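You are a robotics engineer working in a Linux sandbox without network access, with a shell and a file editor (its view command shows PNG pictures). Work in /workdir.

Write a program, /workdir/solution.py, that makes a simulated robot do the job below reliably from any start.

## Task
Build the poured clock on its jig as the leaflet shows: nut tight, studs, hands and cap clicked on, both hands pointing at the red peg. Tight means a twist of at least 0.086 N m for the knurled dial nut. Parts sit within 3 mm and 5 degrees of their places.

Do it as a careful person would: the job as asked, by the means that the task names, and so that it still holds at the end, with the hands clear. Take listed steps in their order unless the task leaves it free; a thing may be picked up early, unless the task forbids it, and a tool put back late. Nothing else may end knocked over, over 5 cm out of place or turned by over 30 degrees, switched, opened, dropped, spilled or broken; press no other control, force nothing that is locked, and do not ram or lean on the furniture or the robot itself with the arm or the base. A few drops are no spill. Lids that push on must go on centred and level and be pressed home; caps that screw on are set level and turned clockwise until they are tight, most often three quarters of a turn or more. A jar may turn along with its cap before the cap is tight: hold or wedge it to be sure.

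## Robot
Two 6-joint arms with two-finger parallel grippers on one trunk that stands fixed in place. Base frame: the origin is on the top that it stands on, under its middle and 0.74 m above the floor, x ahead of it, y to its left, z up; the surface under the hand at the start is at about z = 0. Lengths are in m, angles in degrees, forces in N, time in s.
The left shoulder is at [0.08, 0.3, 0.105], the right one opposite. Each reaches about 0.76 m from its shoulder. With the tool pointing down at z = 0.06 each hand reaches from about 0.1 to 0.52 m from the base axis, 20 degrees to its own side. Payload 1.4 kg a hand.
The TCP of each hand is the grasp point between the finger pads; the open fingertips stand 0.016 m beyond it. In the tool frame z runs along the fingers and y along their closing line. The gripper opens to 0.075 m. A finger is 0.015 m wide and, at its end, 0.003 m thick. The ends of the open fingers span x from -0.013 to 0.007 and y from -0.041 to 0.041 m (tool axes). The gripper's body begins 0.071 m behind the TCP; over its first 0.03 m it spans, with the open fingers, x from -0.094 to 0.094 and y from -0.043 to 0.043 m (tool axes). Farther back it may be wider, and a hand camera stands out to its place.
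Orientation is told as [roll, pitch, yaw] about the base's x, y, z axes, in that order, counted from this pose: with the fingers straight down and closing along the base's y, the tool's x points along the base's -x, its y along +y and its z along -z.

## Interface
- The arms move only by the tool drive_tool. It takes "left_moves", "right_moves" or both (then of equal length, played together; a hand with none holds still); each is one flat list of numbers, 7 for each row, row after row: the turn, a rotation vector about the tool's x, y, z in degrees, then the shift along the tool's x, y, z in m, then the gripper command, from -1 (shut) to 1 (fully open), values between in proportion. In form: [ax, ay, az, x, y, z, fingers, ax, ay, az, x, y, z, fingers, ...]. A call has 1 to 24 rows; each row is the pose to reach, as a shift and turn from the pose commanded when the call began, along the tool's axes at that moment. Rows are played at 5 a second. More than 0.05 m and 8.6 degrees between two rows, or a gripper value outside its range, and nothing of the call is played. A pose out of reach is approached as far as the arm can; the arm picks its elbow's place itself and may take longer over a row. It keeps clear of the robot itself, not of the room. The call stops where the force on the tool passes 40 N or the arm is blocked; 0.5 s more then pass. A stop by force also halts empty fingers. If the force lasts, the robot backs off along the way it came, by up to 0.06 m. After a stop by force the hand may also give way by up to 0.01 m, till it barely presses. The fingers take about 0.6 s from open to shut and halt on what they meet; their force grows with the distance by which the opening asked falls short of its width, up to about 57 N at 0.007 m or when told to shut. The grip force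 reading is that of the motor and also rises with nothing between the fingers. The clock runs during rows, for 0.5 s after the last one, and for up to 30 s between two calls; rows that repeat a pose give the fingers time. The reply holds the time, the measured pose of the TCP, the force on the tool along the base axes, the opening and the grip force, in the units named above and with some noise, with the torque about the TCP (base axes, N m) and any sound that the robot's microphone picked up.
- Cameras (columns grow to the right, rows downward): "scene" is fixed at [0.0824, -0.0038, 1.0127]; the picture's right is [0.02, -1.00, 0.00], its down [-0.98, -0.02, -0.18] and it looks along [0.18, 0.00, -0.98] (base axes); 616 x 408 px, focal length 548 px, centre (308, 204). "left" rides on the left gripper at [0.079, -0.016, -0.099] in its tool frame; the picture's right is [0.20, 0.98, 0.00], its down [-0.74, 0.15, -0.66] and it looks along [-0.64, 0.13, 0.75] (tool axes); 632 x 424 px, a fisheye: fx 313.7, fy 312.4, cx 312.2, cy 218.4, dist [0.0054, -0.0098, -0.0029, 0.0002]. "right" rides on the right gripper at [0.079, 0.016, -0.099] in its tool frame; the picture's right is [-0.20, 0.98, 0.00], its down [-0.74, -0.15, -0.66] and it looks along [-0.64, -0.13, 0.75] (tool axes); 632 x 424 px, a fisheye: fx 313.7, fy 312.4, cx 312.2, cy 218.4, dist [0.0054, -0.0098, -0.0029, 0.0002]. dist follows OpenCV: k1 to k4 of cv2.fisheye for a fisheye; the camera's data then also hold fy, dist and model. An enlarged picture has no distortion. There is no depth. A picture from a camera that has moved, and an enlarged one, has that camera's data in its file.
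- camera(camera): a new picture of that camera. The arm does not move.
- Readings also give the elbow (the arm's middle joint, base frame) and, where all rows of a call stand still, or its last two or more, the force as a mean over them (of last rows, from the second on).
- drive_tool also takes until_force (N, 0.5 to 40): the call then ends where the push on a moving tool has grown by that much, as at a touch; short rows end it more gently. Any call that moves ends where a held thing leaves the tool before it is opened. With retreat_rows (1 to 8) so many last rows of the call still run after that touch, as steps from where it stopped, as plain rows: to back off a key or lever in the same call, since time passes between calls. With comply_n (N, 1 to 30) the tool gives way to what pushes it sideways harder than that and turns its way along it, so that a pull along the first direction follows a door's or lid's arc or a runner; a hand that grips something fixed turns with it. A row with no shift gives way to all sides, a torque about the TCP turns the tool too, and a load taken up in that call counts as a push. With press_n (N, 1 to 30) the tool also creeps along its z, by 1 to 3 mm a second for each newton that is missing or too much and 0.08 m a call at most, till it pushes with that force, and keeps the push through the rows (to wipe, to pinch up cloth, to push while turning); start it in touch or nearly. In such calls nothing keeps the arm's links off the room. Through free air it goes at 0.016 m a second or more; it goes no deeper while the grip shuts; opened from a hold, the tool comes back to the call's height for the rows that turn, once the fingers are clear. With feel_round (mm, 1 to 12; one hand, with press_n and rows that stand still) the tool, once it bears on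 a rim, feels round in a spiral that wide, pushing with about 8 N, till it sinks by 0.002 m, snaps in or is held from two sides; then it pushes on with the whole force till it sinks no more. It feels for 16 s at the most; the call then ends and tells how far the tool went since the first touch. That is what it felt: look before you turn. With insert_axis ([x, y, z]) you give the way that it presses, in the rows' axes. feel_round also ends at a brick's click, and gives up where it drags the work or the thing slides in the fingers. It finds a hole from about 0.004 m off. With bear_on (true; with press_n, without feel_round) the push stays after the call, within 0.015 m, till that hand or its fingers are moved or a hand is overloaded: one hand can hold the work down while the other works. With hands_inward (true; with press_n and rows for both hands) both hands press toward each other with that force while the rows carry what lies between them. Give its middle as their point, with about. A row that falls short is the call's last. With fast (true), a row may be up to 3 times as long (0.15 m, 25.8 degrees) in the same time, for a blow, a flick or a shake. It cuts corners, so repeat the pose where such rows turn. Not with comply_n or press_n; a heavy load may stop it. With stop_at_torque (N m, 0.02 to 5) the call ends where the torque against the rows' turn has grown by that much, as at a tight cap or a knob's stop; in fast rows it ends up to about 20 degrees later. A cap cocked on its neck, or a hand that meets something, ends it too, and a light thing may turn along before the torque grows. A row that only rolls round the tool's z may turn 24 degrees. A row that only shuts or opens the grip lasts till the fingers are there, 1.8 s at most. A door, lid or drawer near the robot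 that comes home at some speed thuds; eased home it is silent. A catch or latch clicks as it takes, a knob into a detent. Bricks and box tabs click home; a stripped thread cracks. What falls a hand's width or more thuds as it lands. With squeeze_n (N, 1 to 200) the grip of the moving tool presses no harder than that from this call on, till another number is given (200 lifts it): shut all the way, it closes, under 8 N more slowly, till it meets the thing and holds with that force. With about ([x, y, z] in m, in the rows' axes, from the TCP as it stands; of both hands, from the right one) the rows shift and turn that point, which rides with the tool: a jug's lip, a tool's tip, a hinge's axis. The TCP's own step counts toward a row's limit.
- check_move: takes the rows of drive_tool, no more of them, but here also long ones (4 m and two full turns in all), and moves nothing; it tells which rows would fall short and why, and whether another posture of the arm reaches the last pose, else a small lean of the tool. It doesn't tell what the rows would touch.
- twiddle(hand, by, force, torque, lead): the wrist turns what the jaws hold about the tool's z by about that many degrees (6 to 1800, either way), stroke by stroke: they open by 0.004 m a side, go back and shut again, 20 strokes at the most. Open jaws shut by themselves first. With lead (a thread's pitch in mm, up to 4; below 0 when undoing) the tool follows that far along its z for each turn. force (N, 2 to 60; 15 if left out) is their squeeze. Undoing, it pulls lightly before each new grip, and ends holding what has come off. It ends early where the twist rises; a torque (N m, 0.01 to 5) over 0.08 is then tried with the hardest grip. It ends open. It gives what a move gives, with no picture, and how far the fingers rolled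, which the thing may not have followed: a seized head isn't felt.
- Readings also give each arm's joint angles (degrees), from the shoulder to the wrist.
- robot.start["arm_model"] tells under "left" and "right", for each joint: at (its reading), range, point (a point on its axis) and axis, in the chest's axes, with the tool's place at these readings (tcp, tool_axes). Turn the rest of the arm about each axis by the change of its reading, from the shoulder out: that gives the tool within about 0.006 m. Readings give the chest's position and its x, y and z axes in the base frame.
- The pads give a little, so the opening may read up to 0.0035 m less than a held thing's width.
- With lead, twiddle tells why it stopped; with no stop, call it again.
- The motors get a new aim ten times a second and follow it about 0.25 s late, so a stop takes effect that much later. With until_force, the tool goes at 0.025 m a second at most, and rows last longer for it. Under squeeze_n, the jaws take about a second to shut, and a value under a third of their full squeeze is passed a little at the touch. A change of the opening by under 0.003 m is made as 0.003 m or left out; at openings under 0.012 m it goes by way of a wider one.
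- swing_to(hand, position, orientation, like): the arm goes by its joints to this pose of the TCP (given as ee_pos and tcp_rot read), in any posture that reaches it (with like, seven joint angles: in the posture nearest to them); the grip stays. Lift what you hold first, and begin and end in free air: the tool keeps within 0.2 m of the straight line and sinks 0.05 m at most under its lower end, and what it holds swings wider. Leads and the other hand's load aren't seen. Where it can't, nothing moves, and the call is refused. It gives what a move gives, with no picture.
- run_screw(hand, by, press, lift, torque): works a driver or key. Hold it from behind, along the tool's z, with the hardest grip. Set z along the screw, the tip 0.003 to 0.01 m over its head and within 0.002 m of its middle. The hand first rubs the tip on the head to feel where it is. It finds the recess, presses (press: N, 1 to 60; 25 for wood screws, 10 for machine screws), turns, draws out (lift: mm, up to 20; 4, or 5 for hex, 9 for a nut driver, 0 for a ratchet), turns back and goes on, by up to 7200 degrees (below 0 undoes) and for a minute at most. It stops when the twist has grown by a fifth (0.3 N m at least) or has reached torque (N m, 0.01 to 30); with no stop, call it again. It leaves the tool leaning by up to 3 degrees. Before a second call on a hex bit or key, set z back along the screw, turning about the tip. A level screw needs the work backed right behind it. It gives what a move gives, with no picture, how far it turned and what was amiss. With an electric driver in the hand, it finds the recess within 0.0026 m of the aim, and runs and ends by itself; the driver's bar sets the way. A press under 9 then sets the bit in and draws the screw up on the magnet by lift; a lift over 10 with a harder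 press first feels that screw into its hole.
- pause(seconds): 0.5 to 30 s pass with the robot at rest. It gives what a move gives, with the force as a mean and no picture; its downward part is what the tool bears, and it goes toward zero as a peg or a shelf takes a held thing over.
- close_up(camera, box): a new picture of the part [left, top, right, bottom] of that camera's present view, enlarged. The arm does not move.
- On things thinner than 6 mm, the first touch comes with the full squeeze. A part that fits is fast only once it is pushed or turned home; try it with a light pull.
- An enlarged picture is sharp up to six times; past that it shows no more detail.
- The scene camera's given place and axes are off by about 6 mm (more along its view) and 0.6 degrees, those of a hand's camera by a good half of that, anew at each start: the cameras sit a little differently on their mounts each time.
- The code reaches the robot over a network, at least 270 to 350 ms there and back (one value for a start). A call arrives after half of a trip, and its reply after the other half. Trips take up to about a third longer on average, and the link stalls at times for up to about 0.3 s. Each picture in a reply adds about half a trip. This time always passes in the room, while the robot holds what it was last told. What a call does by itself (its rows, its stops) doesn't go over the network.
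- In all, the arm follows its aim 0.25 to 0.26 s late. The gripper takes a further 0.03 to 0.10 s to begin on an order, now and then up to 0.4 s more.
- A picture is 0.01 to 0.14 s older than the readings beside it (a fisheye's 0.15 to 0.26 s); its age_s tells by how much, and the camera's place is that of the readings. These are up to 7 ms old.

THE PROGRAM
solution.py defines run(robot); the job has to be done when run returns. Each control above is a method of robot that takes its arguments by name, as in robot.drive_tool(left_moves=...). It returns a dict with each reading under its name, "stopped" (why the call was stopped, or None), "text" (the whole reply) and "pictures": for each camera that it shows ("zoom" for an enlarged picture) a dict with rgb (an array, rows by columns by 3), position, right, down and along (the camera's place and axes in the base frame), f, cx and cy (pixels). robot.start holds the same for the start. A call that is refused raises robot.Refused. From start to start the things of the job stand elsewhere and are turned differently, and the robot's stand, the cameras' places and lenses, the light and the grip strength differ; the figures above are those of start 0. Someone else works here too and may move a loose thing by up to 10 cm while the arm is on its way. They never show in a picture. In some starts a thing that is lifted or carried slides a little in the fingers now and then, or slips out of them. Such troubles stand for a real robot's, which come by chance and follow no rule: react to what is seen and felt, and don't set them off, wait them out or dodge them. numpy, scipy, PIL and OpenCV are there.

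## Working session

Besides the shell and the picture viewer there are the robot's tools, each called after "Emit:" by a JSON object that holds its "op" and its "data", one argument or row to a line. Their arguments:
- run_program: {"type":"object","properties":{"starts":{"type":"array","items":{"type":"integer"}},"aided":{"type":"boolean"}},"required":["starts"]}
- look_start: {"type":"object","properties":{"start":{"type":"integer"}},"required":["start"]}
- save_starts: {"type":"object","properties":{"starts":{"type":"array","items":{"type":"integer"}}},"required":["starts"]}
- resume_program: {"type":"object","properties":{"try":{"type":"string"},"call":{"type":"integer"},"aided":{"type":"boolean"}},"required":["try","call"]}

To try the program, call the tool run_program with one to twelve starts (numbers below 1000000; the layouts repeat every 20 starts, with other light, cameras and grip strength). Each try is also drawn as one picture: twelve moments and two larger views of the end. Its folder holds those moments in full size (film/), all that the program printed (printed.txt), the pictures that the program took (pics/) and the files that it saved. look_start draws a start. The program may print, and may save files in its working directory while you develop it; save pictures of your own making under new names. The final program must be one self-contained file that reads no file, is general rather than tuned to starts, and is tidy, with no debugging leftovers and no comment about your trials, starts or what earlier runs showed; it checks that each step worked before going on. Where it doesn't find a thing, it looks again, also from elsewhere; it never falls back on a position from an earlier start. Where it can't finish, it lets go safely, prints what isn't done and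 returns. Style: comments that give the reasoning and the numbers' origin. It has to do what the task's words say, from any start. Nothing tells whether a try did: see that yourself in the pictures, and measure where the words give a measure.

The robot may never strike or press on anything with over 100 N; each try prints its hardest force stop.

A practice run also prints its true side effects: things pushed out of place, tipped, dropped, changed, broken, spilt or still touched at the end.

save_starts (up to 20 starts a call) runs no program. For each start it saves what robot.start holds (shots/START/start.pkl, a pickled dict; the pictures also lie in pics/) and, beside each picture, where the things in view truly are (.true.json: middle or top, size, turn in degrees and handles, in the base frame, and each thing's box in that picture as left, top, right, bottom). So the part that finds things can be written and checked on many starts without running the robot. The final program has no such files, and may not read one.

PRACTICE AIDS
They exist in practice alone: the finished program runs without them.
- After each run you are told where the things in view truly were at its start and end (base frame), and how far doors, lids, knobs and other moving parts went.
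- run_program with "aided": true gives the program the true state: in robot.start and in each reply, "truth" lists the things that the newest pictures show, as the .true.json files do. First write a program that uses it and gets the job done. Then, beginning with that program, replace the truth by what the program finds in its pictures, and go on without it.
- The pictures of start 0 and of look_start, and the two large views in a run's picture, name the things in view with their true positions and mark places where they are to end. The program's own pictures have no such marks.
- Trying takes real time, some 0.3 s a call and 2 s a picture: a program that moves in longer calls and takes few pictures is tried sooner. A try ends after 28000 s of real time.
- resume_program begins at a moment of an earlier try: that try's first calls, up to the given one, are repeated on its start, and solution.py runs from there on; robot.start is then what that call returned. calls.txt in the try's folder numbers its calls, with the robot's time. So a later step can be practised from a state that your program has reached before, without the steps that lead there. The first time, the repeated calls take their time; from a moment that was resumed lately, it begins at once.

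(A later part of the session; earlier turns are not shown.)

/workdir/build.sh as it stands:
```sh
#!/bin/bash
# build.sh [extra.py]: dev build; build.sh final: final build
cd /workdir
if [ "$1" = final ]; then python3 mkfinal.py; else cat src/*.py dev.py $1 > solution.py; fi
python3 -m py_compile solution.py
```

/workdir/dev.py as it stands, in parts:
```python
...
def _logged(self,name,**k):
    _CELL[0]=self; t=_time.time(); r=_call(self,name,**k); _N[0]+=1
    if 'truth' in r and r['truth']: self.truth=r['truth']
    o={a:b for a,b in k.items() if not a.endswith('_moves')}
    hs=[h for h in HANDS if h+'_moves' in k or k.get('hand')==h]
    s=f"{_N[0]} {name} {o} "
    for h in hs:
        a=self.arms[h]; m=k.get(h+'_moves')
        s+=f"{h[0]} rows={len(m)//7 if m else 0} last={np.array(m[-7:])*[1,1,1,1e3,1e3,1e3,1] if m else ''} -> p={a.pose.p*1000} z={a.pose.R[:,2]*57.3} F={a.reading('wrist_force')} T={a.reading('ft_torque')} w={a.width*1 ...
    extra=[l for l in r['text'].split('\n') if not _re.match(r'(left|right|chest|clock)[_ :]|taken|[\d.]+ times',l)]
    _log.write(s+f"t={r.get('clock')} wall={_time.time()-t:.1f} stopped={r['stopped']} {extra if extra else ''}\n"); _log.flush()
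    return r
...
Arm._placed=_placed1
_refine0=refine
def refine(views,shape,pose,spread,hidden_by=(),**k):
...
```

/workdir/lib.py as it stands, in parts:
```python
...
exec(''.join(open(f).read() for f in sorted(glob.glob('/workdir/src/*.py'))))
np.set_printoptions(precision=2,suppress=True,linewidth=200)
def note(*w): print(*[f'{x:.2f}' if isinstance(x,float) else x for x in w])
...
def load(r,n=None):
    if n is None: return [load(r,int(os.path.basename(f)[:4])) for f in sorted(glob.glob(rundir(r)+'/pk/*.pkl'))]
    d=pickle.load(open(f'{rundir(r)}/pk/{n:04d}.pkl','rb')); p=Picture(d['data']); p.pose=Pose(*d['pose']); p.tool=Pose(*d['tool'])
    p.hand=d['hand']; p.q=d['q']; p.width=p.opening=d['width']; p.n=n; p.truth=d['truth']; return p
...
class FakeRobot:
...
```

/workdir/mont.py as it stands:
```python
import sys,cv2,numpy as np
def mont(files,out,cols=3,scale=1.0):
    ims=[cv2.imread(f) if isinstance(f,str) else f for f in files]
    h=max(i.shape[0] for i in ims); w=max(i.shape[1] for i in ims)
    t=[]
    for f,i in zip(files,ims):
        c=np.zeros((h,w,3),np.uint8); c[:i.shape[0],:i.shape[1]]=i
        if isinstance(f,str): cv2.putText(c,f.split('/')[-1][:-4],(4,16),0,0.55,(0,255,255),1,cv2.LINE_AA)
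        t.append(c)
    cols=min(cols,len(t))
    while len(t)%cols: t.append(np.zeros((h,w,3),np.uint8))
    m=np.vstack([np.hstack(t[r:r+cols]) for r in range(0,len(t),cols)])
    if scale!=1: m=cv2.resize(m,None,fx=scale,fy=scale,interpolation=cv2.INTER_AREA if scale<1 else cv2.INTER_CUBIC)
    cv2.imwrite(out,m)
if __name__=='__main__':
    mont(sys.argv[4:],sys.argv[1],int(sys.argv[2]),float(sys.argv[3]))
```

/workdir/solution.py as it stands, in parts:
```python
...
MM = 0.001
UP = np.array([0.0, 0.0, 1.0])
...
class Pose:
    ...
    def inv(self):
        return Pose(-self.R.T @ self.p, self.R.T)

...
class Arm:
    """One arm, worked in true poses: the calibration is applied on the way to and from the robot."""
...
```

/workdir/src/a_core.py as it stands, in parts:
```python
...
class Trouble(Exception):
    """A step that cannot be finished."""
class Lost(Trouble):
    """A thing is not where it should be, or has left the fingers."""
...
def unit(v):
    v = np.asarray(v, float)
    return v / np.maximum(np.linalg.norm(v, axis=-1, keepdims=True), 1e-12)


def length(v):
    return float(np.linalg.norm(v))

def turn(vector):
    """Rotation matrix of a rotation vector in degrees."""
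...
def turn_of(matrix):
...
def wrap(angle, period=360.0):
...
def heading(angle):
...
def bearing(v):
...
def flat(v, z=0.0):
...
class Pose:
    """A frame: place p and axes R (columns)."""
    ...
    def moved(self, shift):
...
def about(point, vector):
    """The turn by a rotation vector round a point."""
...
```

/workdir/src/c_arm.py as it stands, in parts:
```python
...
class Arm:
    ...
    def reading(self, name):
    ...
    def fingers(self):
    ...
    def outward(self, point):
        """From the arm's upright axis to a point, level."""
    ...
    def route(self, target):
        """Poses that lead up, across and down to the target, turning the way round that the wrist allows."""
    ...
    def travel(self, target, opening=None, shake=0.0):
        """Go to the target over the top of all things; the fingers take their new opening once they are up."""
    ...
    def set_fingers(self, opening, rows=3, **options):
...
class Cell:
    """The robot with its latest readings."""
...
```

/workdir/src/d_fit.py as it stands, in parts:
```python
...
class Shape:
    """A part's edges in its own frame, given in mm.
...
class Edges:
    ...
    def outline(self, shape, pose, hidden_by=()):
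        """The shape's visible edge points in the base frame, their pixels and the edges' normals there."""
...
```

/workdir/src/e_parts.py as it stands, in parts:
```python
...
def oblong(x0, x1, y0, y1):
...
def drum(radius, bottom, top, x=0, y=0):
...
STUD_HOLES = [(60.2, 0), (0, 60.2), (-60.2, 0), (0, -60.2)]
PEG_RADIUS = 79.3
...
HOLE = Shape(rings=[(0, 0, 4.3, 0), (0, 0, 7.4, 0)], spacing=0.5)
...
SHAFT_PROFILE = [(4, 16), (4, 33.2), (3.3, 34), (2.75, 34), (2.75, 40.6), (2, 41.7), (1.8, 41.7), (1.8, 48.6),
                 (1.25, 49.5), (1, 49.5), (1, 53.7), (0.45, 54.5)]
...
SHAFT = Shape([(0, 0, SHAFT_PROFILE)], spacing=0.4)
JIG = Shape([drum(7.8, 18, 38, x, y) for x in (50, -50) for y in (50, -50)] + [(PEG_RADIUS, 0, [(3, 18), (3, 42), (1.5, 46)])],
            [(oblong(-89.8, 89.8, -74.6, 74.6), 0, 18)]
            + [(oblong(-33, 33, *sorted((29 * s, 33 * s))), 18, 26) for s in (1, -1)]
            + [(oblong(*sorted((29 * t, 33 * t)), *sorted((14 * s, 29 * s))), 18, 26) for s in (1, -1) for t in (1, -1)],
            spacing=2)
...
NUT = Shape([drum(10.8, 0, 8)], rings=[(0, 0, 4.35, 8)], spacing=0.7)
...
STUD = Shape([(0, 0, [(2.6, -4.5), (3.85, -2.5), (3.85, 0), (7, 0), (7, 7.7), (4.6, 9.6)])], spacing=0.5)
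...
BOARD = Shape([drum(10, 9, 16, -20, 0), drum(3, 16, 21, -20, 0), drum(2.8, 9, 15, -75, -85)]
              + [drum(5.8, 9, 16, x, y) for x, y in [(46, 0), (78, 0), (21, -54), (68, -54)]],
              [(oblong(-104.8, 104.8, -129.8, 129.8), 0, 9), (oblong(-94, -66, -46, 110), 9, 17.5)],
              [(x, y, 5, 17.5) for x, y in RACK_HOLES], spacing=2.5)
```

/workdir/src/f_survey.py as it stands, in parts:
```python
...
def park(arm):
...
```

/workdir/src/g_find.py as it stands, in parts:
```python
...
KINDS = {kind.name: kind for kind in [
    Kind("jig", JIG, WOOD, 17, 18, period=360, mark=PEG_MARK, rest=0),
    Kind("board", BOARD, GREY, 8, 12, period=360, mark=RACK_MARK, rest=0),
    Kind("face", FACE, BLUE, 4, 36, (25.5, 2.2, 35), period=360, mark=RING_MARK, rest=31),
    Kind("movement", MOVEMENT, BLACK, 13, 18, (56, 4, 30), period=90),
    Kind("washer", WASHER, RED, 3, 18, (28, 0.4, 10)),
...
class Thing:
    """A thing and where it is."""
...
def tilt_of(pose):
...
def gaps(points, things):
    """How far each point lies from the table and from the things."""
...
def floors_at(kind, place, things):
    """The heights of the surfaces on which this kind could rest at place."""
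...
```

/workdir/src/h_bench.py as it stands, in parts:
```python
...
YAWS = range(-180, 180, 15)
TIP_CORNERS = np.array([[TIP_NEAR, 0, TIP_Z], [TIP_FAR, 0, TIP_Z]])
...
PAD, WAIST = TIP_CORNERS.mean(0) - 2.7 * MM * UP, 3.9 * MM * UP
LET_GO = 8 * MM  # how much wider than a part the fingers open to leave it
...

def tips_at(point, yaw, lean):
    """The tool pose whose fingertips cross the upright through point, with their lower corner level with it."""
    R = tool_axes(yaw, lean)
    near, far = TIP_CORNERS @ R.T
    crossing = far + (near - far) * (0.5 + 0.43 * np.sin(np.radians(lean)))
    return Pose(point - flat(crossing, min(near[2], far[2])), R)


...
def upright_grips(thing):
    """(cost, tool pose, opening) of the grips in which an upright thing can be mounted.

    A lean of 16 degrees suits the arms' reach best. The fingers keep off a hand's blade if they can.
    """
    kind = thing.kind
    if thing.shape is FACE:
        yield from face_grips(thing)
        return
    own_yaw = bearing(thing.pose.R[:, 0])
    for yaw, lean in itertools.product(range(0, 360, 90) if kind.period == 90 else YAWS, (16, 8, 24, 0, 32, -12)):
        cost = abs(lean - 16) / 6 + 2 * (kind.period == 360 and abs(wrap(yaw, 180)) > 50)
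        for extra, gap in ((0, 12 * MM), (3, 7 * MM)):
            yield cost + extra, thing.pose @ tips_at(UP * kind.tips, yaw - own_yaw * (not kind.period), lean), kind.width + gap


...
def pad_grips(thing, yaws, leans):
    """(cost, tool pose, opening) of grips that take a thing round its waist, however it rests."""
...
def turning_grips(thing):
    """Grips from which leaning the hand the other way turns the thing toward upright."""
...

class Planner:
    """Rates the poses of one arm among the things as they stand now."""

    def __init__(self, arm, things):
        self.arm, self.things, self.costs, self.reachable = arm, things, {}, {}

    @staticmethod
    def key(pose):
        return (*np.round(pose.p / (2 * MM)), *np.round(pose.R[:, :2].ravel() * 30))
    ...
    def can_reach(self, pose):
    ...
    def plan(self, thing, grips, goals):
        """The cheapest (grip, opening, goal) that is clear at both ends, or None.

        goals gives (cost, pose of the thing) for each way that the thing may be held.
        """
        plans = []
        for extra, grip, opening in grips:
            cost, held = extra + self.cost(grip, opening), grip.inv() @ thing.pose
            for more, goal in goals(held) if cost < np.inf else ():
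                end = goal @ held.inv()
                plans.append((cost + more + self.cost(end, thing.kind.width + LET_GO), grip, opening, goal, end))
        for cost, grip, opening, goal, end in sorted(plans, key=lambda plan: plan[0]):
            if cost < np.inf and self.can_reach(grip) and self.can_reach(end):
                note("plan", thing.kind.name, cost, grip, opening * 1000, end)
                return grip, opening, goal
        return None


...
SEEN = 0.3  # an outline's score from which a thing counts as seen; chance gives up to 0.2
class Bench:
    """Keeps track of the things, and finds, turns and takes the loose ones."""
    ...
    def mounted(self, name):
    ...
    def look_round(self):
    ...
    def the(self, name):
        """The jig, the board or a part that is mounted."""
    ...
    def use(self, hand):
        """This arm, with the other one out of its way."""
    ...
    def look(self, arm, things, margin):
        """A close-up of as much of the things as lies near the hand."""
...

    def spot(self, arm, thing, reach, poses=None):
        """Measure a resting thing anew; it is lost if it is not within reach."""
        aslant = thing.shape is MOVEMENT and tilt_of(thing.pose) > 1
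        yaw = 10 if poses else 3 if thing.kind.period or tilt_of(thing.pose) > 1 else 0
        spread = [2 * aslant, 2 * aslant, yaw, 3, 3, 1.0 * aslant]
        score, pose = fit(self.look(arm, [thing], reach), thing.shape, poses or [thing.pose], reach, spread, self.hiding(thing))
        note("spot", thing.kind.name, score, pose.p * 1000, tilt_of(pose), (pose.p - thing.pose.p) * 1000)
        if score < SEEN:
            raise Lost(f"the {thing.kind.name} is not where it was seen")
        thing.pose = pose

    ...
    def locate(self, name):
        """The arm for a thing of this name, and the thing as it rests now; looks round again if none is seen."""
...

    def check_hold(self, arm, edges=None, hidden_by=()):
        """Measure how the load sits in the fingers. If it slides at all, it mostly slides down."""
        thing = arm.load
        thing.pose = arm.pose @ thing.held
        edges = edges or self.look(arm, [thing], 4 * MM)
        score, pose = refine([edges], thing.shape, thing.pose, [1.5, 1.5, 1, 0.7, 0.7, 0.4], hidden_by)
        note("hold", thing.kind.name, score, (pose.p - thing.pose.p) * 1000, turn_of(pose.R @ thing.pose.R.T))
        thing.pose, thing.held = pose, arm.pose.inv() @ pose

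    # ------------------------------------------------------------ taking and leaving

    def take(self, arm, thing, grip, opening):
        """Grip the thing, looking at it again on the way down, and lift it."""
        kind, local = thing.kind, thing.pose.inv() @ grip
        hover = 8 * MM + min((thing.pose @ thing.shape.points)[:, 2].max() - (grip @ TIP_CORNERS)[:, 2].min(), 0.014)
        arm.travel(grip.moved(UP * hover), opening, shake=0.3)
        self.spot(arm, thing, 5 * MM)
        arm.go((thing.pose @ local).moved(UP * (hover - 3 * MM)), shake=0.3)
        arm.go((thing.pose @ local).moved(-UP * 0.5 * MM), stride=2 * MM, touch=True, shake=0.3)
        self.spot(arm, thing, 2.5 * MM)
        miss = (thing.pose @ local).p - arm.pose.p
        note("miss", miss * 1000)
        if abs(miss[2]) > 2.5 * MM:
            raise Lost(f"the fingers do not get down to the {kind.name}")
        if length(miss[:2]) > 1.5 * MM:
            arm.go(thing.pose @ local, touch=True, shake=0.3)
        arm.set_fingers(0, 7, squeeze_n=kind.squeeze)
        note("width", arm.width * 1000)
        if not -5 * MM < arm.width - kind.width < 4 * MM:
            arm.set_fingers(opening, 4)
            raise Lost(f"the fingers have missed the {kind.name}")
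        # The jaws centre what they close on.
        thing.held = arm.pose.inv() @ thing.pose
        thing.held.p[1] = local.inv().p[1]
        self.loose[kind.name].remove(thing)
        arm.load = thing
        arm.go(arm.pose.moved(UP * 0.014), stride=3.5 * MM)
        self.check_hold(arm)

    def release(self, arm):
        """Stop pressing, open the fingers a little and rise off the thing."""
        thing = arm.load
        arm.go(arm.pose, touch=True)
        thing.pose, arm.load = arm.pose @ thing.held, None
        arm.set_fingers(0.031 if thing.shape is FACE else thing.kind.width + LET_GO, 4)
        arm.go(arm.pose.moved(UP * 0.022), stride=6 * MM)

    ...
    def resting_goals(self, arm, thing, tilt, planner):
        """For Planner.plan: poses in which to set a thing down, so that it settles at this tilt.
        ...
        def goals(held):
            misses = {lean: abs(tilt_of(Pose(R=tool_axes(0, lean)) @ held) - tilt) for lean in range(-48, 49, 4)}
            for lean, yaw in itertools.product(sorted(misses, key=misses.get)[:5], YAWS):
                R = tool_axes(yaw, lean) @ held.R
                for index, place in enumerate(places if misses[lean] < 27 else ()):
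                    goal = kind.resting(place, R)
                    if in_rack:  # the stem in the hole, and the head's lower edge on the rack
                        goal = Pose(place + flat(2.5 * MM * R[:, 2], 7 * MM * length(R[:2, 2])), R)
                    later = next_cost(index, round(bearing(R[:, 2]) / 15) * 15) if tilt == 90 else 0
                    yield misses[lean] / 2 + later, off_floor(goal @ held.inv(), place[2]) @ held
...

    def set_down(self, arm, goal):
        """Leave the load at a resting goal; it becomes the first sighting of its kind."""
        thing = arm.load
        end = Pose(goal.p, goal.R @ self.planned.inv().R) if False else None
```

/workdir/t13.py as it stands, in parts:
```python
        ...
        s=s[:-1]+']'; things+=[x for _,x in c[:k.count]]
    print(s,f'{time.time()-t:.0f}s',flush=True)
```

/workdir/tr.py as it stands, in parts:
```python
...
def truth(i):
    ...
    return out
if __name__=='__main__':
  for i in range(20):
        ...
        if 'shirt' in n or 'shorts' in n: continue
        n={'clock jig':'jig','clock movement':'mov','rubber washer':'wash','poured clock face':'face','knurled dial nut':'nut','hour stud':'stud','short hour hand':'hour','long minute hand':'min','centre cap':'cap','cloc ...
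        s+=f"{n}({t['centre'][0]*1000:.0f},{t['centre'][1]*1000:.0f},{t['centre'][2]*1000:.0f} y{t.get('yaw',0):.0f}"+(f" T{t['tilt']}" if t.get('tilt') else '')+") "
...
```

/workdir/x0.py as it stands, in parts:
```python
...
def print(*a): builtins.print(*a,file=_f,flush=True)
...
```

```bash
cd /workdir && python3 - <<'EOF'
s=open('src/h_bench.py').read()
s=s.replace('''    own_yaw = bearing(thing.pose.R[:, 0])
    for yaw, lean in itertools.product(range(0, 360, 90) if kind.period == 90 else YAWS, (16, 8, 24, 0, 32, -12)):''','''    for yaw, lean in itertools.product(range(0, 360, 90) if kind.period == 90 else YAWS, (16, 8, 24, 0, 32, -12)):''').replace("yaw - own_yaw * (not kind.period), lean)","yaw, lean)")
s=s.replace('''class Planner:''','''def carrying_grips(thing):
    """Grips that only have to move a thing. The jaws swing a lying one round if they meet it askew."""
    if not thing.kind.tilts:
        return upright_grips(thing)
    return [(cost + 6 * abs(grip.R[:, 1] @ thing.pose.R[:, 2]), grip, opening)
            for cost, grip, opening in pad_grips(thing, YAWS, (0, 16, -16, -24, -32, -40))]


class Planner:''')
s=s.replace('''"""The cheapest (grip, opening, goal) that is clear at both ends, or None.

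        goals gives''','''"""The cheapest (grip, opening, goal, tool pose there) that is clear at both ends, or None.

        goals gives''').replace("return grip, opening, goal\n","return grip, opening, goal, end\n")
s=s.replace("for lean, yaw in itertools.product(sorted(misses, key=misses.get)[:5], YAWS):","for lean, yaw in itertools.product(sorted(misses, key=lambda a: misses[a] + abs(a) / 50)[:5], YAWS):")
a=s.index('    def check_hold'); b=s.index('    def release')
s=s[:a]+'''    def check_hold(self, arm, edges=None, hidden_by=()):
        """Measure how the load sits in the fingers. If it has slid, it has gone down and swung about the pads."""
        thing, tool = arm.load, arm.pose
        before = thing.pose = tool @ thing.held
        edges, spread = edges or self.look(arm, [thing], 4 * MM), [1.5, 1.5, 1, 0.7, 0.7, 0.4]
        score, pose = refine([edges], thing.shape, before, spread, hidden_by)
        slid = [(about(tool @ PAD, swing * tool.R[:, 1]) @ before).moved(-UP * drop * MM)
                for swing in range(-15, 16, 5) for drop in range(6)]
        other_score, other = fit(edges, thing.shape, slid, 1.5 * MM, spread, hidden_by)
        note("hold", thing.kind.name, score, (pose.p - before.p) * 1000, turn_of(pose.R @ before.R.T), "or", other_score, (other.p - before.p) * 1000, turn_of(other.R @ before.R.T))
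        thing.pose = other if other_score > max(score + 0.1, SEEN) else pose
        thing.held = tool.inv() @ thing.pose

    # ------------------------------------------------------------ taking and leaving

    def take(self, arm, thing, grip, opening, square=True):
        """Grip the thing, looking at it again on the way down, and lift it. square: the pads meet it squarely."""
        kind, local = thing.kind, thing.pose.inv() @ grip
        hover = 8 * MM + min((thing.pose @ thing.shape.points)[:, 2].max() - (grip @ TIP_CORNERS)[:, 2].min(), 0.014)
        arm.travel(grip.moved(UP * hover), opening, shake=0.3)
        self.spot(arm, thing, 5 * MM)
        grip = thing.pose @ local
        arm.go(grip.moved(UP * (hover - 3 * MM)), shake=0.3)
        arm.go(grip.moved(-UP * 0.5 * MM), stride=2 * MM, touch=True, shake=0.3)
        note("miss", (arm.pose.p - grip.p) * 1000)
        if arm.pose.p[2] - grip.p[2] > 2.2 * MM:
            raise Lost(f"the fingers do not get down to the {kind.name}")
        arm.set_fingers(0, 7, squeeze_n=kind.squeeze)
        note("width", arm.width * 1000)
        if not -5 * MM < arm.width - kind.width < 4 * MM:
            arm.set_fingers(opening, 4)
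            raise Lost(f"the fingers have missed the {kind.name}")
        if square:
            self.spot(arm, thing, 3 * MM, needed=0)
        self.loose[kind.name].remove(thing)
        arm.load, thing.held = thing, arm.pose.inv() @ thing.pose
        arm.go(arm.pose.moved(UP * 0.014), stride=3.5 * MM)
        if square:
            self.check_hold(arm)

'''+s[b:]
s=s.replace("def spot(self, arm, thing, reach, poses=None):","def spot(self, arm, thing, reach, poses=None, needed=SEEN):").replace("if score < SEEN:\n            raise Lost(f\"the {thing.kind.name} is not where","if score < needed:\n            raise Lost(f\"the {thing.kind.name} is not where")
a=s.index('    def set_down')
s=s[:a]+'''    def set_down(self, arm, goal, end):
        """Leave the load at a resting goal, with the tool at end; it becomes the first sighting of its kind."""
        thing = arm.load
        end = end.moved(flat(goal @ thing.kind.middle - end @ thing.held @ thing.kind.middle))
        arm.travel(end.moved(UP * 8 * MM), shake=0.3)
        arm.go(end.moved(-UP * MM), stride=1.5 * MM, touch=True, shake=0.3)
        if thing.shape is STUD and tilt_of(goal) < 45:
            circle(arm, end.moved(-UP * MM))
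        note("set down", (arm.pose.p - end.p) * 1000, arm.reading("wrist_force"))
        self.release(arm)
        thing.floor = max(floors_at(thing.kind, thing.middle, self.fixed))
        self.loose[thing.kind.name].insert(0, thing)

    def put_away(self):
        """Set down whatever is held at a clear place."""
        for arm in self.cell.arms.values():
            if arm.load is not None:
                thing = arm.load
                arm.go(*arm.route(arm.pose)[:2])
                planner = self.planner(arm, thing)
                goals = self.resting_goals(arm, thing, round(tilt_of(arm.pose @ thing.held) / 90) * 90, planner)
                ends = [(cost + planner.cost(end := goal @ thing.held.inv(), thing.kind.width + LET_GO), goal, end)
                        for cost, goal in goals(thing.held)]
                for cost, goal, end in sorted(ends, key=lambda entry: entry[0]):
                    if cost < np.inf and planner.can_reach(end):
                        self.set_down(arm, goal, end)
                        break

    def fetch(self, name, seats):
        """Take a thing in a grip that suits one of the seats; returns the arm and that seat.

        A thing that has tumbled is turned a quarter at a time: taken with the hand leaning one way, and set down
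        with it leaning the other way. A thing in a tight spot is first carried to a clear one.
        """
        for _ in range(8):
            arm, thing = self.locate(name)
            planner, tilt, square = self.planner(arm, thing), round(tilt_of(thing.pose) / 90) * 90, True
            if tilt == 0:
                plan = planner.plan(thing, upright_grips(thing), lambda held: [(0, seat) for seat in seats])
                if plan:
                    self.take(arm, thing, *plan[:2])
                    return arm, plan[2]
            else:
                plan = planner.plan(thing, turning_grips(thing), self.resting_goals(arm, thing, tilt - 90, planner))
            if not plan:
                plan, square = planner.plan(thing, carrying_grips(thing), self.resting_goals(arm, thing, tilt, planner)), tilt != 90
            if not plan:
                raise Trouble(f"there is no way to grip the {name}")
            self.take(arm, thing, *plan[:2], square)
            self.set_down(arm, *plan[2:])
        raise Trouble(f"the {name} does not come to stand upright")


def circle(arm, pose):
    """Rub round in a spiral from 3 mm out to the middle: a part that rests on a rim drops in on the way."""
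    arm.go(*[pose.moved(heading(90 * row) * 3 * MM * (1 - row / 22)) for row in range(23)], touch=True)
'''
open('src/h_bench.py','w').write(s)
EOF
cat > src/i_steps.py <<'EOF'


# ---------------------------------------------------------------- mounting a part

def line_up(bench, arm, seat, mark, height):
    """Bring the load to a height over its seat, and return the seat as it is seen from here.

    mark is a thing that is fixed to the seat. Both it and the load are measured in the same picture, so that
    the arm's own errors cancel.
    """
    for _ in range(3):
        edges = bench.look(arm, [arm.load] + [mark], 3 * MM)
        beside = [thing for thing in bench.fixed if thing.kind.name != "board"]
        bench.check_hold(arm, edges, beside)
        hidden_by = [arm.load] + [thing for thing in beside if thing.kind is not mark.kind]
        score, pose = fit(edges, mark.shape, [mark.pose], 4 * MM, [0, 0, mark.shape is JIG, 2, 2, 0], hidden_by)
        if score < SEEN:
            raise Lost(f"the seat of the {arm.load.kind.name} is not where it was")
        seat, mark.pose = pose @ mark.pose.inv() @ seat, pose
        goal = seat @ arm.load.held.inv()
        miss = length(flat(goal.p - arm.pose.p))
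        note("line up", score, seat.p * 1000, (goal.p - arm.pose.p) * 1000, turn_of(goal.R @ arm.pose.R.T))
        if miss > 0.3 * MM:
            arm.go(goal.moved(UP * height), shake=0.4)
        if miss < 1.5 * MM:
            break
    return seat


def sinks(arm, seat, height):
    """Lower the load to a height over its seat, past a rim that could stop it; tells whether it got there.

    Friction leaves the hand up to 1.5 mm high; each height is chosen 3.5 mm or more under its rim.
    """
    goal = (seat @ arm.load.held.inv()).moved(UP * height)
    arm.go(goal, stride=1.5 * MM, touch=True, shake=0.3)
    note("sink", height * 1000, (arm.pose.p - goal.p) * 1000, arm.reading("wrist_force"))
    if arm.pose.p[2] - goal.p[2] > 2.1 * MM:
        circle(arm, goal)
        note("  circled", (arm.pose.p - goal.p) * 1000, arm.reading("wrist_force"))
    return arm.pose.p[2] - goal.p[2] < 2.1 * MM


def bring(bench, name, seat, mark, looks, rims=(1,)):
    """Fetch a part and lower it to just over its seat; returns the arm and the seat as last seen.

    looks: the heights (mm) at which it is lined up; rims: the further heights that it has to sink to.
    """
    period = KINDS[name].period or 15
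    arm, seat = bench.fetch(name, [seat @ Pose(R=turn(UP * yaw)) for yaw in range(0, 360, period)])
    arm.travel((seat @ arm.load.held.inv()).moved(UP * (looks[0] + 2) * MM), shake=0.4)
    for _ in range(3):
        for height in (*looks, *rims):
            if height != looks[0] and not sinks(arm, seat, height * MM):
                break
            if height in looks:
                seat = line_up(bench, arm, seat, mark, height * MM)
        else:
            return arm, seat
        arm.go((seat @ arm.load.held.inv()).moved(UP * looks[0] * MM), stride=3 * MM, shake=0.4)
    raise Lost(f"the {name} does not go onto its seat")


def leave(bench, arm, seat):
    """Let go of the load at its seat and see that it sits there; it then counts as mounted."""
    thing = arm.load
    bench.release(arm)
    thing.pose, thing.floor = seat, seat.p[2]
    bench.spot(arm, thing, 2.5 * MM)
    bench.fixed.append(thing)
    return thing


def lay(bench, arm, seat):
    """Set the load down on its seat."""
    if not sinks(arm, seat, -MM * 0.5):
        raise Lost(f"the {arm.load.kind.name} does not go down onto its seat")
    return leave(bench, arm, seat)


def press(bench, arm, seat, snaps, bias=np.zeros(3)):
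    """Press the load home till it snaps. That takes about 15 N; the soft arm gives 2 N for each mm of command."""
    goal = (seat @ arm.load.held.inv()).moved(bias)
    resting = arm.reading("wrist_force")[2]
    for depth in np.arange(1, 22, 1.5) * MM:
        if bench.cell.snaps > snaps or arm.reading("wrist_force")[2] - resting > 24:
            break
        arm.go(goal.moved(-UP * depth), touch=True)
    note("pressed", depth * 1000, arm.reading("wrist_force"), (arm.pose.p - goal.p) * 1000, bench.cell.snaps - snaps)
    if bench.cell.snaps == snaps:
        arm.go(goal, touch=True)
        raise Lost(f"the {arm.load.kind.name} does not snap home")
    return leave(bench, arm, seat)


# ---------------------------------------------------------------- the leaflet's steps

def on_shaft(bench, height):
    """The pose at this height (mm) over the movement's underside, on its axis and facing the red peg."""
    axis = bench.the("movement").pose.p
    peg = bench.the("jig").pose @ [PEG_RADIUS * MM, 0, 0]
    return Pose(axis + UP * height * MM, turn(UP * bearing(peg - axis)))


def as_mark(thing, shape=None):
    return Thing(thing.kind, thing.pose, shape=shape)


def shaft_mark(bench):
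    """The shaft with all that is mounted on it over the face."""
    bodies = [(0, 0, SHAFT_PROFILE)] + [drum(radius, z, z + height) for name, radius, z, height in [
        ("nut", 10.8, NUT_SEAT, 8), ("hour hand", 7.5, HOUR_SEAT, 7.6), ("minute hand", 7.5, MINUTE_SEAT, 7.6)]
        if bench.mounted(name)]
    return as_mark(bench.the("movement"), Shape(bodies, spacing=0.5))


# Heights over the movement's underside (mm). The nut first rests on the thread's start, 4 mm over its seat.
WASHER_SEAT, FACE_SEAT, NUT_SEAT, NUT_START, HOUR_SEAT, MINUTE_SEAT, CAP_SEAT = 16, 20, 25, 29, 34, 41.7, 49.5


def mount_movement(bench):
    jig = bench.the("jig")
    lay(bench, *bring(bench, "movement", jig.pose.moved(UP * 18 * MM), as_mark(jig), [12], [4]))


def mount_washer(bench):
    lay(bench, *bring(bench, "washer", on_shaft(bench, WASHER_SEAT), as_mark(bench.the("movement")), [42, 21], [13]))


def mount_face(bench):
    lay(bench, *bring(bench, "face", on_shaft(bench, FACE_SEAT), as_mark(bench.the("jig")), [39, 17], [10, 3]))


def start_nut(bench):
    lay(bench, *bring(bench, "nut", on_shaft(bench, NUT_START), shaft_mark(bench), [29, 8], [0.5]))


def nut_strokes(bench, point):
    """The arm, lean and yaws (clockwise) of the longest stroke round the nut; an upright hand is preferred."""
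    strokes = []
    for arm, lean in itertools.product(bench.cell.arms.values(), (0, 8, 16, 24)):
        planner = bench.planner(arm, bench.the("nut"))
        yaws = bearing(arm.outward(point)) + np.arange(105, -106, -7)
        for free, run in itertools.groupby(yaws, lambda yaw: planner.cost(tips_at(point, yaw, lean), 0.031) < 4):
            strokes.append((arm, lean, list(run) if free else []))
    return max(strokes, key=lambda stroke: len(stroke[2]) - stroke[1] - 20 * length(stroke[0].outward(point)))


def nut_height(bench, arm):
    """Measure the shaft and the nut on it; returns how far the nut still stands over its seat."""
    nut, movement = bench.the("nut"), bench.the("movement")
    edges, hidden_by = bench.look(arm, [nut], 0.012), bench.mounted("face")
    poses = [movement.pose.moved(UP * z * MM) for z in np.arange(-1, 2.1, 0.5)]
    score, shaft = fit(edges, SHAFT, poses, 3 * MM, [0, 0, 0, 1, 1, 1], hidden_by + [nut])
    poses = [shaft.moved(UP * z * MM) for z in np.arange(NUT_SEAT - 1, NUT_START + 3, 0.5)]
    nut_score, nut.pose = fit(edges, NUT, poses, 0.3 * MM, [0, 0, 0, 0.1, 0.1, 1], [Thing(None, shaft, shape=SHAFT)])
    note("nut", score, nut_score, shaft.p * 1000, (nut.pose.p - shaft.p) * 1000)
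    if min(score, nut_score) < SEEN:
        raise Lost("the nut is not seen on the shaft")
    return nut.pose.p[2] - shaft.p[2] - NUT_SEAT * MM


def tighten_nut(bench):
    """Turn the nut down stroke by stroke, till the twist stops the hand twice running with the nut on the face.

    The stop is set a good third over the 0.086 N m that count as tight, and goes by the twist beyond the joints'
    friction. The nut takes six turns; the fingers stay level with its middle all the way.
    """
    nut = bench.the("nut")
    arm, lean, yaws = nut_strokes(bench, on_shaft(bench, NUT_SEAT + 2).p)
    arm, height = bench.use(arm.hand), on_shaft(bench, NUT_SEAT + 2).p[2]
    note("strokes", arm.hand, lean, yaws[0], yaws[-1])

    def grips(yaws):
        return [tips_at(flat(nut.pose.p, height), yaw, lean) for yaw in yaws]
    arm.travel(grips(yaws)[0].moved(UP * 0.016), 0.031, shake=0.3)
    nut_height(bench, arm)
    arm.go(grips(yaws)[0], stride=3 * MM, shake=0.3)
    turned, stops = 0.0, 0
    while turned < 4000:
        arm.set_fingers(0, 7, squeeze_n=nut.kind.squeeze)
        if abs(arm.width - nut.kind.width) > 3 * MM:
            raise Lost("the fingers have missed the nut")
        first = arm.pose
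        # Once it has stopped, the nut is tried again with a new grip and at under half the speed.
        stroke = np.arange(yaws[0], yaws[0] - 60, -3) if stops else yaws
        stopped = arm.go(*grips(stroke[1:]), touch=True, stop_at_torque=0.12)["stopped"]
        angle = (bearing(first.R[:, 1]) - bearing(arm.pose.R[:, 1]) + 20) % 360 - 20
        turned, stops = turned + max(angle, 20), stops + 1 if stopped else 0
        note("stroke", angle, turned, stopped, arm.reading("ft_torque"), arm.reading("wrist_force"), arm.width * 1000)
        arm.set_fingers(0.031, 4)
        if stops > 1 and nut_height(bench, arm) < 0.8 * MM:
            arm.go(arm.pose.moved(UP * 0.022), stride=6 * MM)
            return
        arm.go(*grips([yaw for yaw in yaws[::-1] if yaw > yaws[0] - angle] or yaws[:1]), shake=0.3)
    raise Trouble("the nut does not get tight")


def mount_stud(bench):
    face = bench.the("face")
    holes = [face.pose @ Pose(np.array([x, y, 5]) * MM) for x, y in STUD_HOLES]
    seat = Pose(next(hole for hole in holes if gaps(hole.p + 4 * MM * UP, bench.mounted("stud")) > 0.01).p)
    snaps = bench.cell.snaps
    # The holes lie just outside the jig's posts. The push leans inward, so that it cannot tip the face.
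    press(bench, *bring(bench, "stud", seat, Thing(face.kind, seat, shape=HOLE), [7.5]), snaps, MM * unit(flat(face.pose.p - seat.p)))


def mount_hand(bench, name, height, looks):
    snaps = bench.cell.snaps
    arm, seat = bring(bench, name, on_shaft(bench, height), shaft_mark(bench), looks)
    hand = press(bench, arm, seat, snaps)
    note("hand off by", wrap(bearing(hand.pose.R[:, 0]) - bearing(seat.R[:, 0])))


def mount_cap(bench):
    snaps = bench.cell.snaps
    press(bench, *bring(bench, "cap", on_shaft(bench, CAP_SEAT), shaft_mark(bench), [7.5]), snaps)


STEPS = [("movement in the nest", mount_movement), ("washer on the shaft", mount_washer),
         ("face on the shaft and the peg", mount_face), ("nut on the shaft", start_nut), ("nut tight", tighten_nut),
         *[(f"stud {number} clicked in", mount_stud) for number in (1, 2, 3, 4)],
         ("hour hand clicked on", lambda bench: mount_hand(bench, "hour hand", HOUR_SEAT, [23.5, 10.5])),
         ("minute hand clicked on", lambda bench: mount_hand(bench, "minute hand", MINUTE_SEAT, [15.5, 9.5])),
         ("cap clicked on", mount_cap)]


def attempt(bench, step):
    """Do a step; where a thing gets lost on the way, put down what is held, look round and begin it again."""
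    for _ in range(3):
        try:
            return step(bench)
        except Lost as trouble:
            note("LOST", trouble)
            bench.put_away()
            bench.look_round()
    return step(bench)
EOF
cat >> dev.py <<'EOF'
def _ps(P):
    lean=np.degrees(np.arctan2(P.R[:,2]@np.cross(P.R[:,1],UP),-P.R[2,2]))
    return f'({P.p[0]*1000:.0f},{P.p[1]*1000:.0f},{P.p[2]*1000:.0f} y{bearing(np.cross(P.R[:,1],UP)):.0f} l{lean:.0f})'
Pose.__str__=_ps
EOF
python3 - <<'EOF'
s=open('/workdir/dev.py').read()
s=s.replace("np.set_printoptions(precision=2","np.set_printoptions(precision=1")
a=s.index("_refine0=refine"); b=s.index("def _ps")
s=s[:a]+'''def _ov(e,shape,P,hidden_by):
    p=e.picture
    if hasattr(p,'n'):
        p.ov=getattr(p,'ov',[])+[e.outline(shape,P,hidden_by)[1]]; _pk.dump(p.ov[-4:],open(f'pk/{p.n:04d}.ov','wb'))
_fit0=fit
def fit(e,shape,poses,reach,spread,hidden_by=()):
    sc,P=_fit0(e,shape,poses,reach,spread,hidden_by); _ov(e,shape,P,hidden_by); return sc,P
import io as _io, types as _ty, traceback as _tb
class _Pk(_pk.Pickler):
    def persistent_id(self,o):
        if isinstance(o,(Shape,Kind)):
            for k,v in globals().items():
                if v is o and k.isupper(): return ('g',k)
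            if isinstance(o,Kind): return ('k',o.name)
        if isinstance(o,type) and globals().get(o.__name__) is o: return ('g',o.__name__)
        if o is _CELL[0].robot: return ('r',)
def checkpoint(bench,i):
    _Pk(open(f'ck{i}.pkl','wb')).dump((bench,_N[0])); note('CHECKPOINT',i,_N[0])
def from_checkpoint(robot,path):
    class U(_pk.Unpickler):
        def persistent_load(self,p): return globals()[p[1]] if p[0]=='g' else KINDS[p[1]] if p[0]=='k' else robot
    bench,_N[0]=U(open(path,'rb')).load(); bench.cell.readings=robot.start; _CELL[0]=bench.cell; return bench
def dev_run(robot,ck=None,first=0,last=99):
    try:
        bench=from_checkpoint(robot,f'/workdir/runs/{ck}/ck{first}.pkl') if ck else Bench(Cell(robot))
        for i,(words,step) in list(enumerate(STEPS))[first:last]:
            checkpoint(bench,i); note('=====',words); attempt(bench,step)
        for a in sorted(bench.cell.arms.values(),key=lambda a:abs(a.pose.p[1])): park(a)
        note('ALL DONE')
    except Exception: note('FAILED',_tb.format_exc()[-900:])
'''+s[b:]
open('/workdir/dev.py','w').write(s)
EOF
echo "def run(robot): dev_run(robot)" > full.py; ./build.sh full.py
cat > t17.py <<'EOF'
# offline planning test on the true layouts
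from lib import *
from tr import truth
import time
exec(open('dev.py').read()[open('dev.py').read().index('def _ps'):])
NM={'jig':'clock jig','board':'clock parts board','face':'poured clock face','movement':'clock movement','washer':'rubber washer','minute hand':'long minute hand','hour hand':'short hour hand','nut':'knurled dial nut','stud':'hour stud','cap':'centre cap'}
Arm.can_reach=lambda s,p:True
def note(*w): pass
def bench_of(n,jig_yaw=None):
    b=Bench.__new__(Bench); b.cell=Cell(FakeRobot(n)); b.fixed=[]; b.loose={}
    for name,k in KINDS.items():
        for t in truth(n):
            if t['name']!=NM[name]: continue
            R=turn(UP*(t['yaw']+90)) if k.period else np.eye(3); tilt=t.get('tilt') or 0
            if name=='jig' and jig_yaw is not None: R=turn(UP*jig_yaw)
            if tilt>45: R=turn(UP*t['yaw'])@turn([0,round(tilt/90)*90,0])
            mid=k.shape.bounds.mean(0)*[name.endswith('hand'),0,1]; P=Pose(t['centre']-R@mid,R)
            if k.rest is not None: P.p[2]=k.rest*MM
            th=Thing(k,P,max(round((P@k.shape.points)[:,2].min()/.009),0)*.009)
            if name in('jig','board'): b.fixed.append(th)
            else: b.loose.setdefault(name,[]).append(th)
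    edge=(b.the('board').pose@BOARD.points)[:,0].max()/MM+25
    b.keep_out=[Thing(None,Pose(),shape=Shape(blocks=[(oblong(edge,900,-900,900),0,75)],spacing=500))]
    return b
def go(b,name,seat):
    th=b.loose[name][0]; arm=b.cell.arms['left' if name=='face' else 'right']; pl=b.planner(arm,th); s=''
    seats=[seat@Pose(R=turn(UP*y)) for y in range(0,360,th.kind.period or 15)]
    while True:
        tilt=round(tilt_of(th.pose)/90)*90
        if tilt==0:
            plan=pl.plan(th,upright_grips(th),lambda h:[(0,x) for x in seats])
            if plan: break
        else: plan=pl.plan(th,turning_grips(th),b.resting_goals(arm,th,tilt-90,pl))
        if not plan: s+='C'; plan=pl.plan(th,carrying_grips(th),b.resting_goals(arm,th,tilt,pl))
        if not plan or len(s)>150: s+='FAIL'; break
        s+=f'{plan[0]}>{plan[3]}T{tilt_of(plan[2]):.0f} '; G=plan[2]; t=round(tilt_of(G)/90)*90; fl=max(floors_at(th.kind,G@th.kind.middle,b.fixed))
        th.pose=(Pose(flat(G.p,fl)) if name=='stud' else th.kind.resting(flat(G.p,fl),np.eye(3))) if t==0 else th.kind.resting(flat(G.p,fl),turn(UP*bearing(G.R[:,2]))@turn([0,t,0])); th.floor=fl
    if plan:
        c=pl.cost(plan[0],plan[1]),pl.cost(plan[3],th.kind.width+LET_GO); lean=str(plan[0]).split('l')[1][:-1]
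        if max(c)>2.5 or lean not in('16','35') or plan[1]-th.kind.width<.008 and name!='face': s+=f'l{lean} c{c[0]:.0f},{c[1]:.0f} o{(plan[1]-th.kind.width)*1000:.0f}'
    b.loose[name].remove(th); th.pose=seat; b.fixed.append(th)
    return f' {name[:4]}[{s}]' if s else ''
if __name__=='__main__':
  for n in map(int,sys.argv[1:]):
    t=time.time(); b=bench_of(n); s=f'{n}:'
    s+=go(b,'movement',b.the('jig').pose.moved(UP*.018))
    for nm,h in(('washer',16),('face',20),('nut',25)): s+=go(b,nm,on_shaft(b,h))
    a,l,y=nut_strokes(b,on_shaft(b,27).p); s+=f' N{a.hand[0]}{l}/{len(y)}'
    b.loose['stud'].sort(key=lambda t:tilt_of(t.pose))
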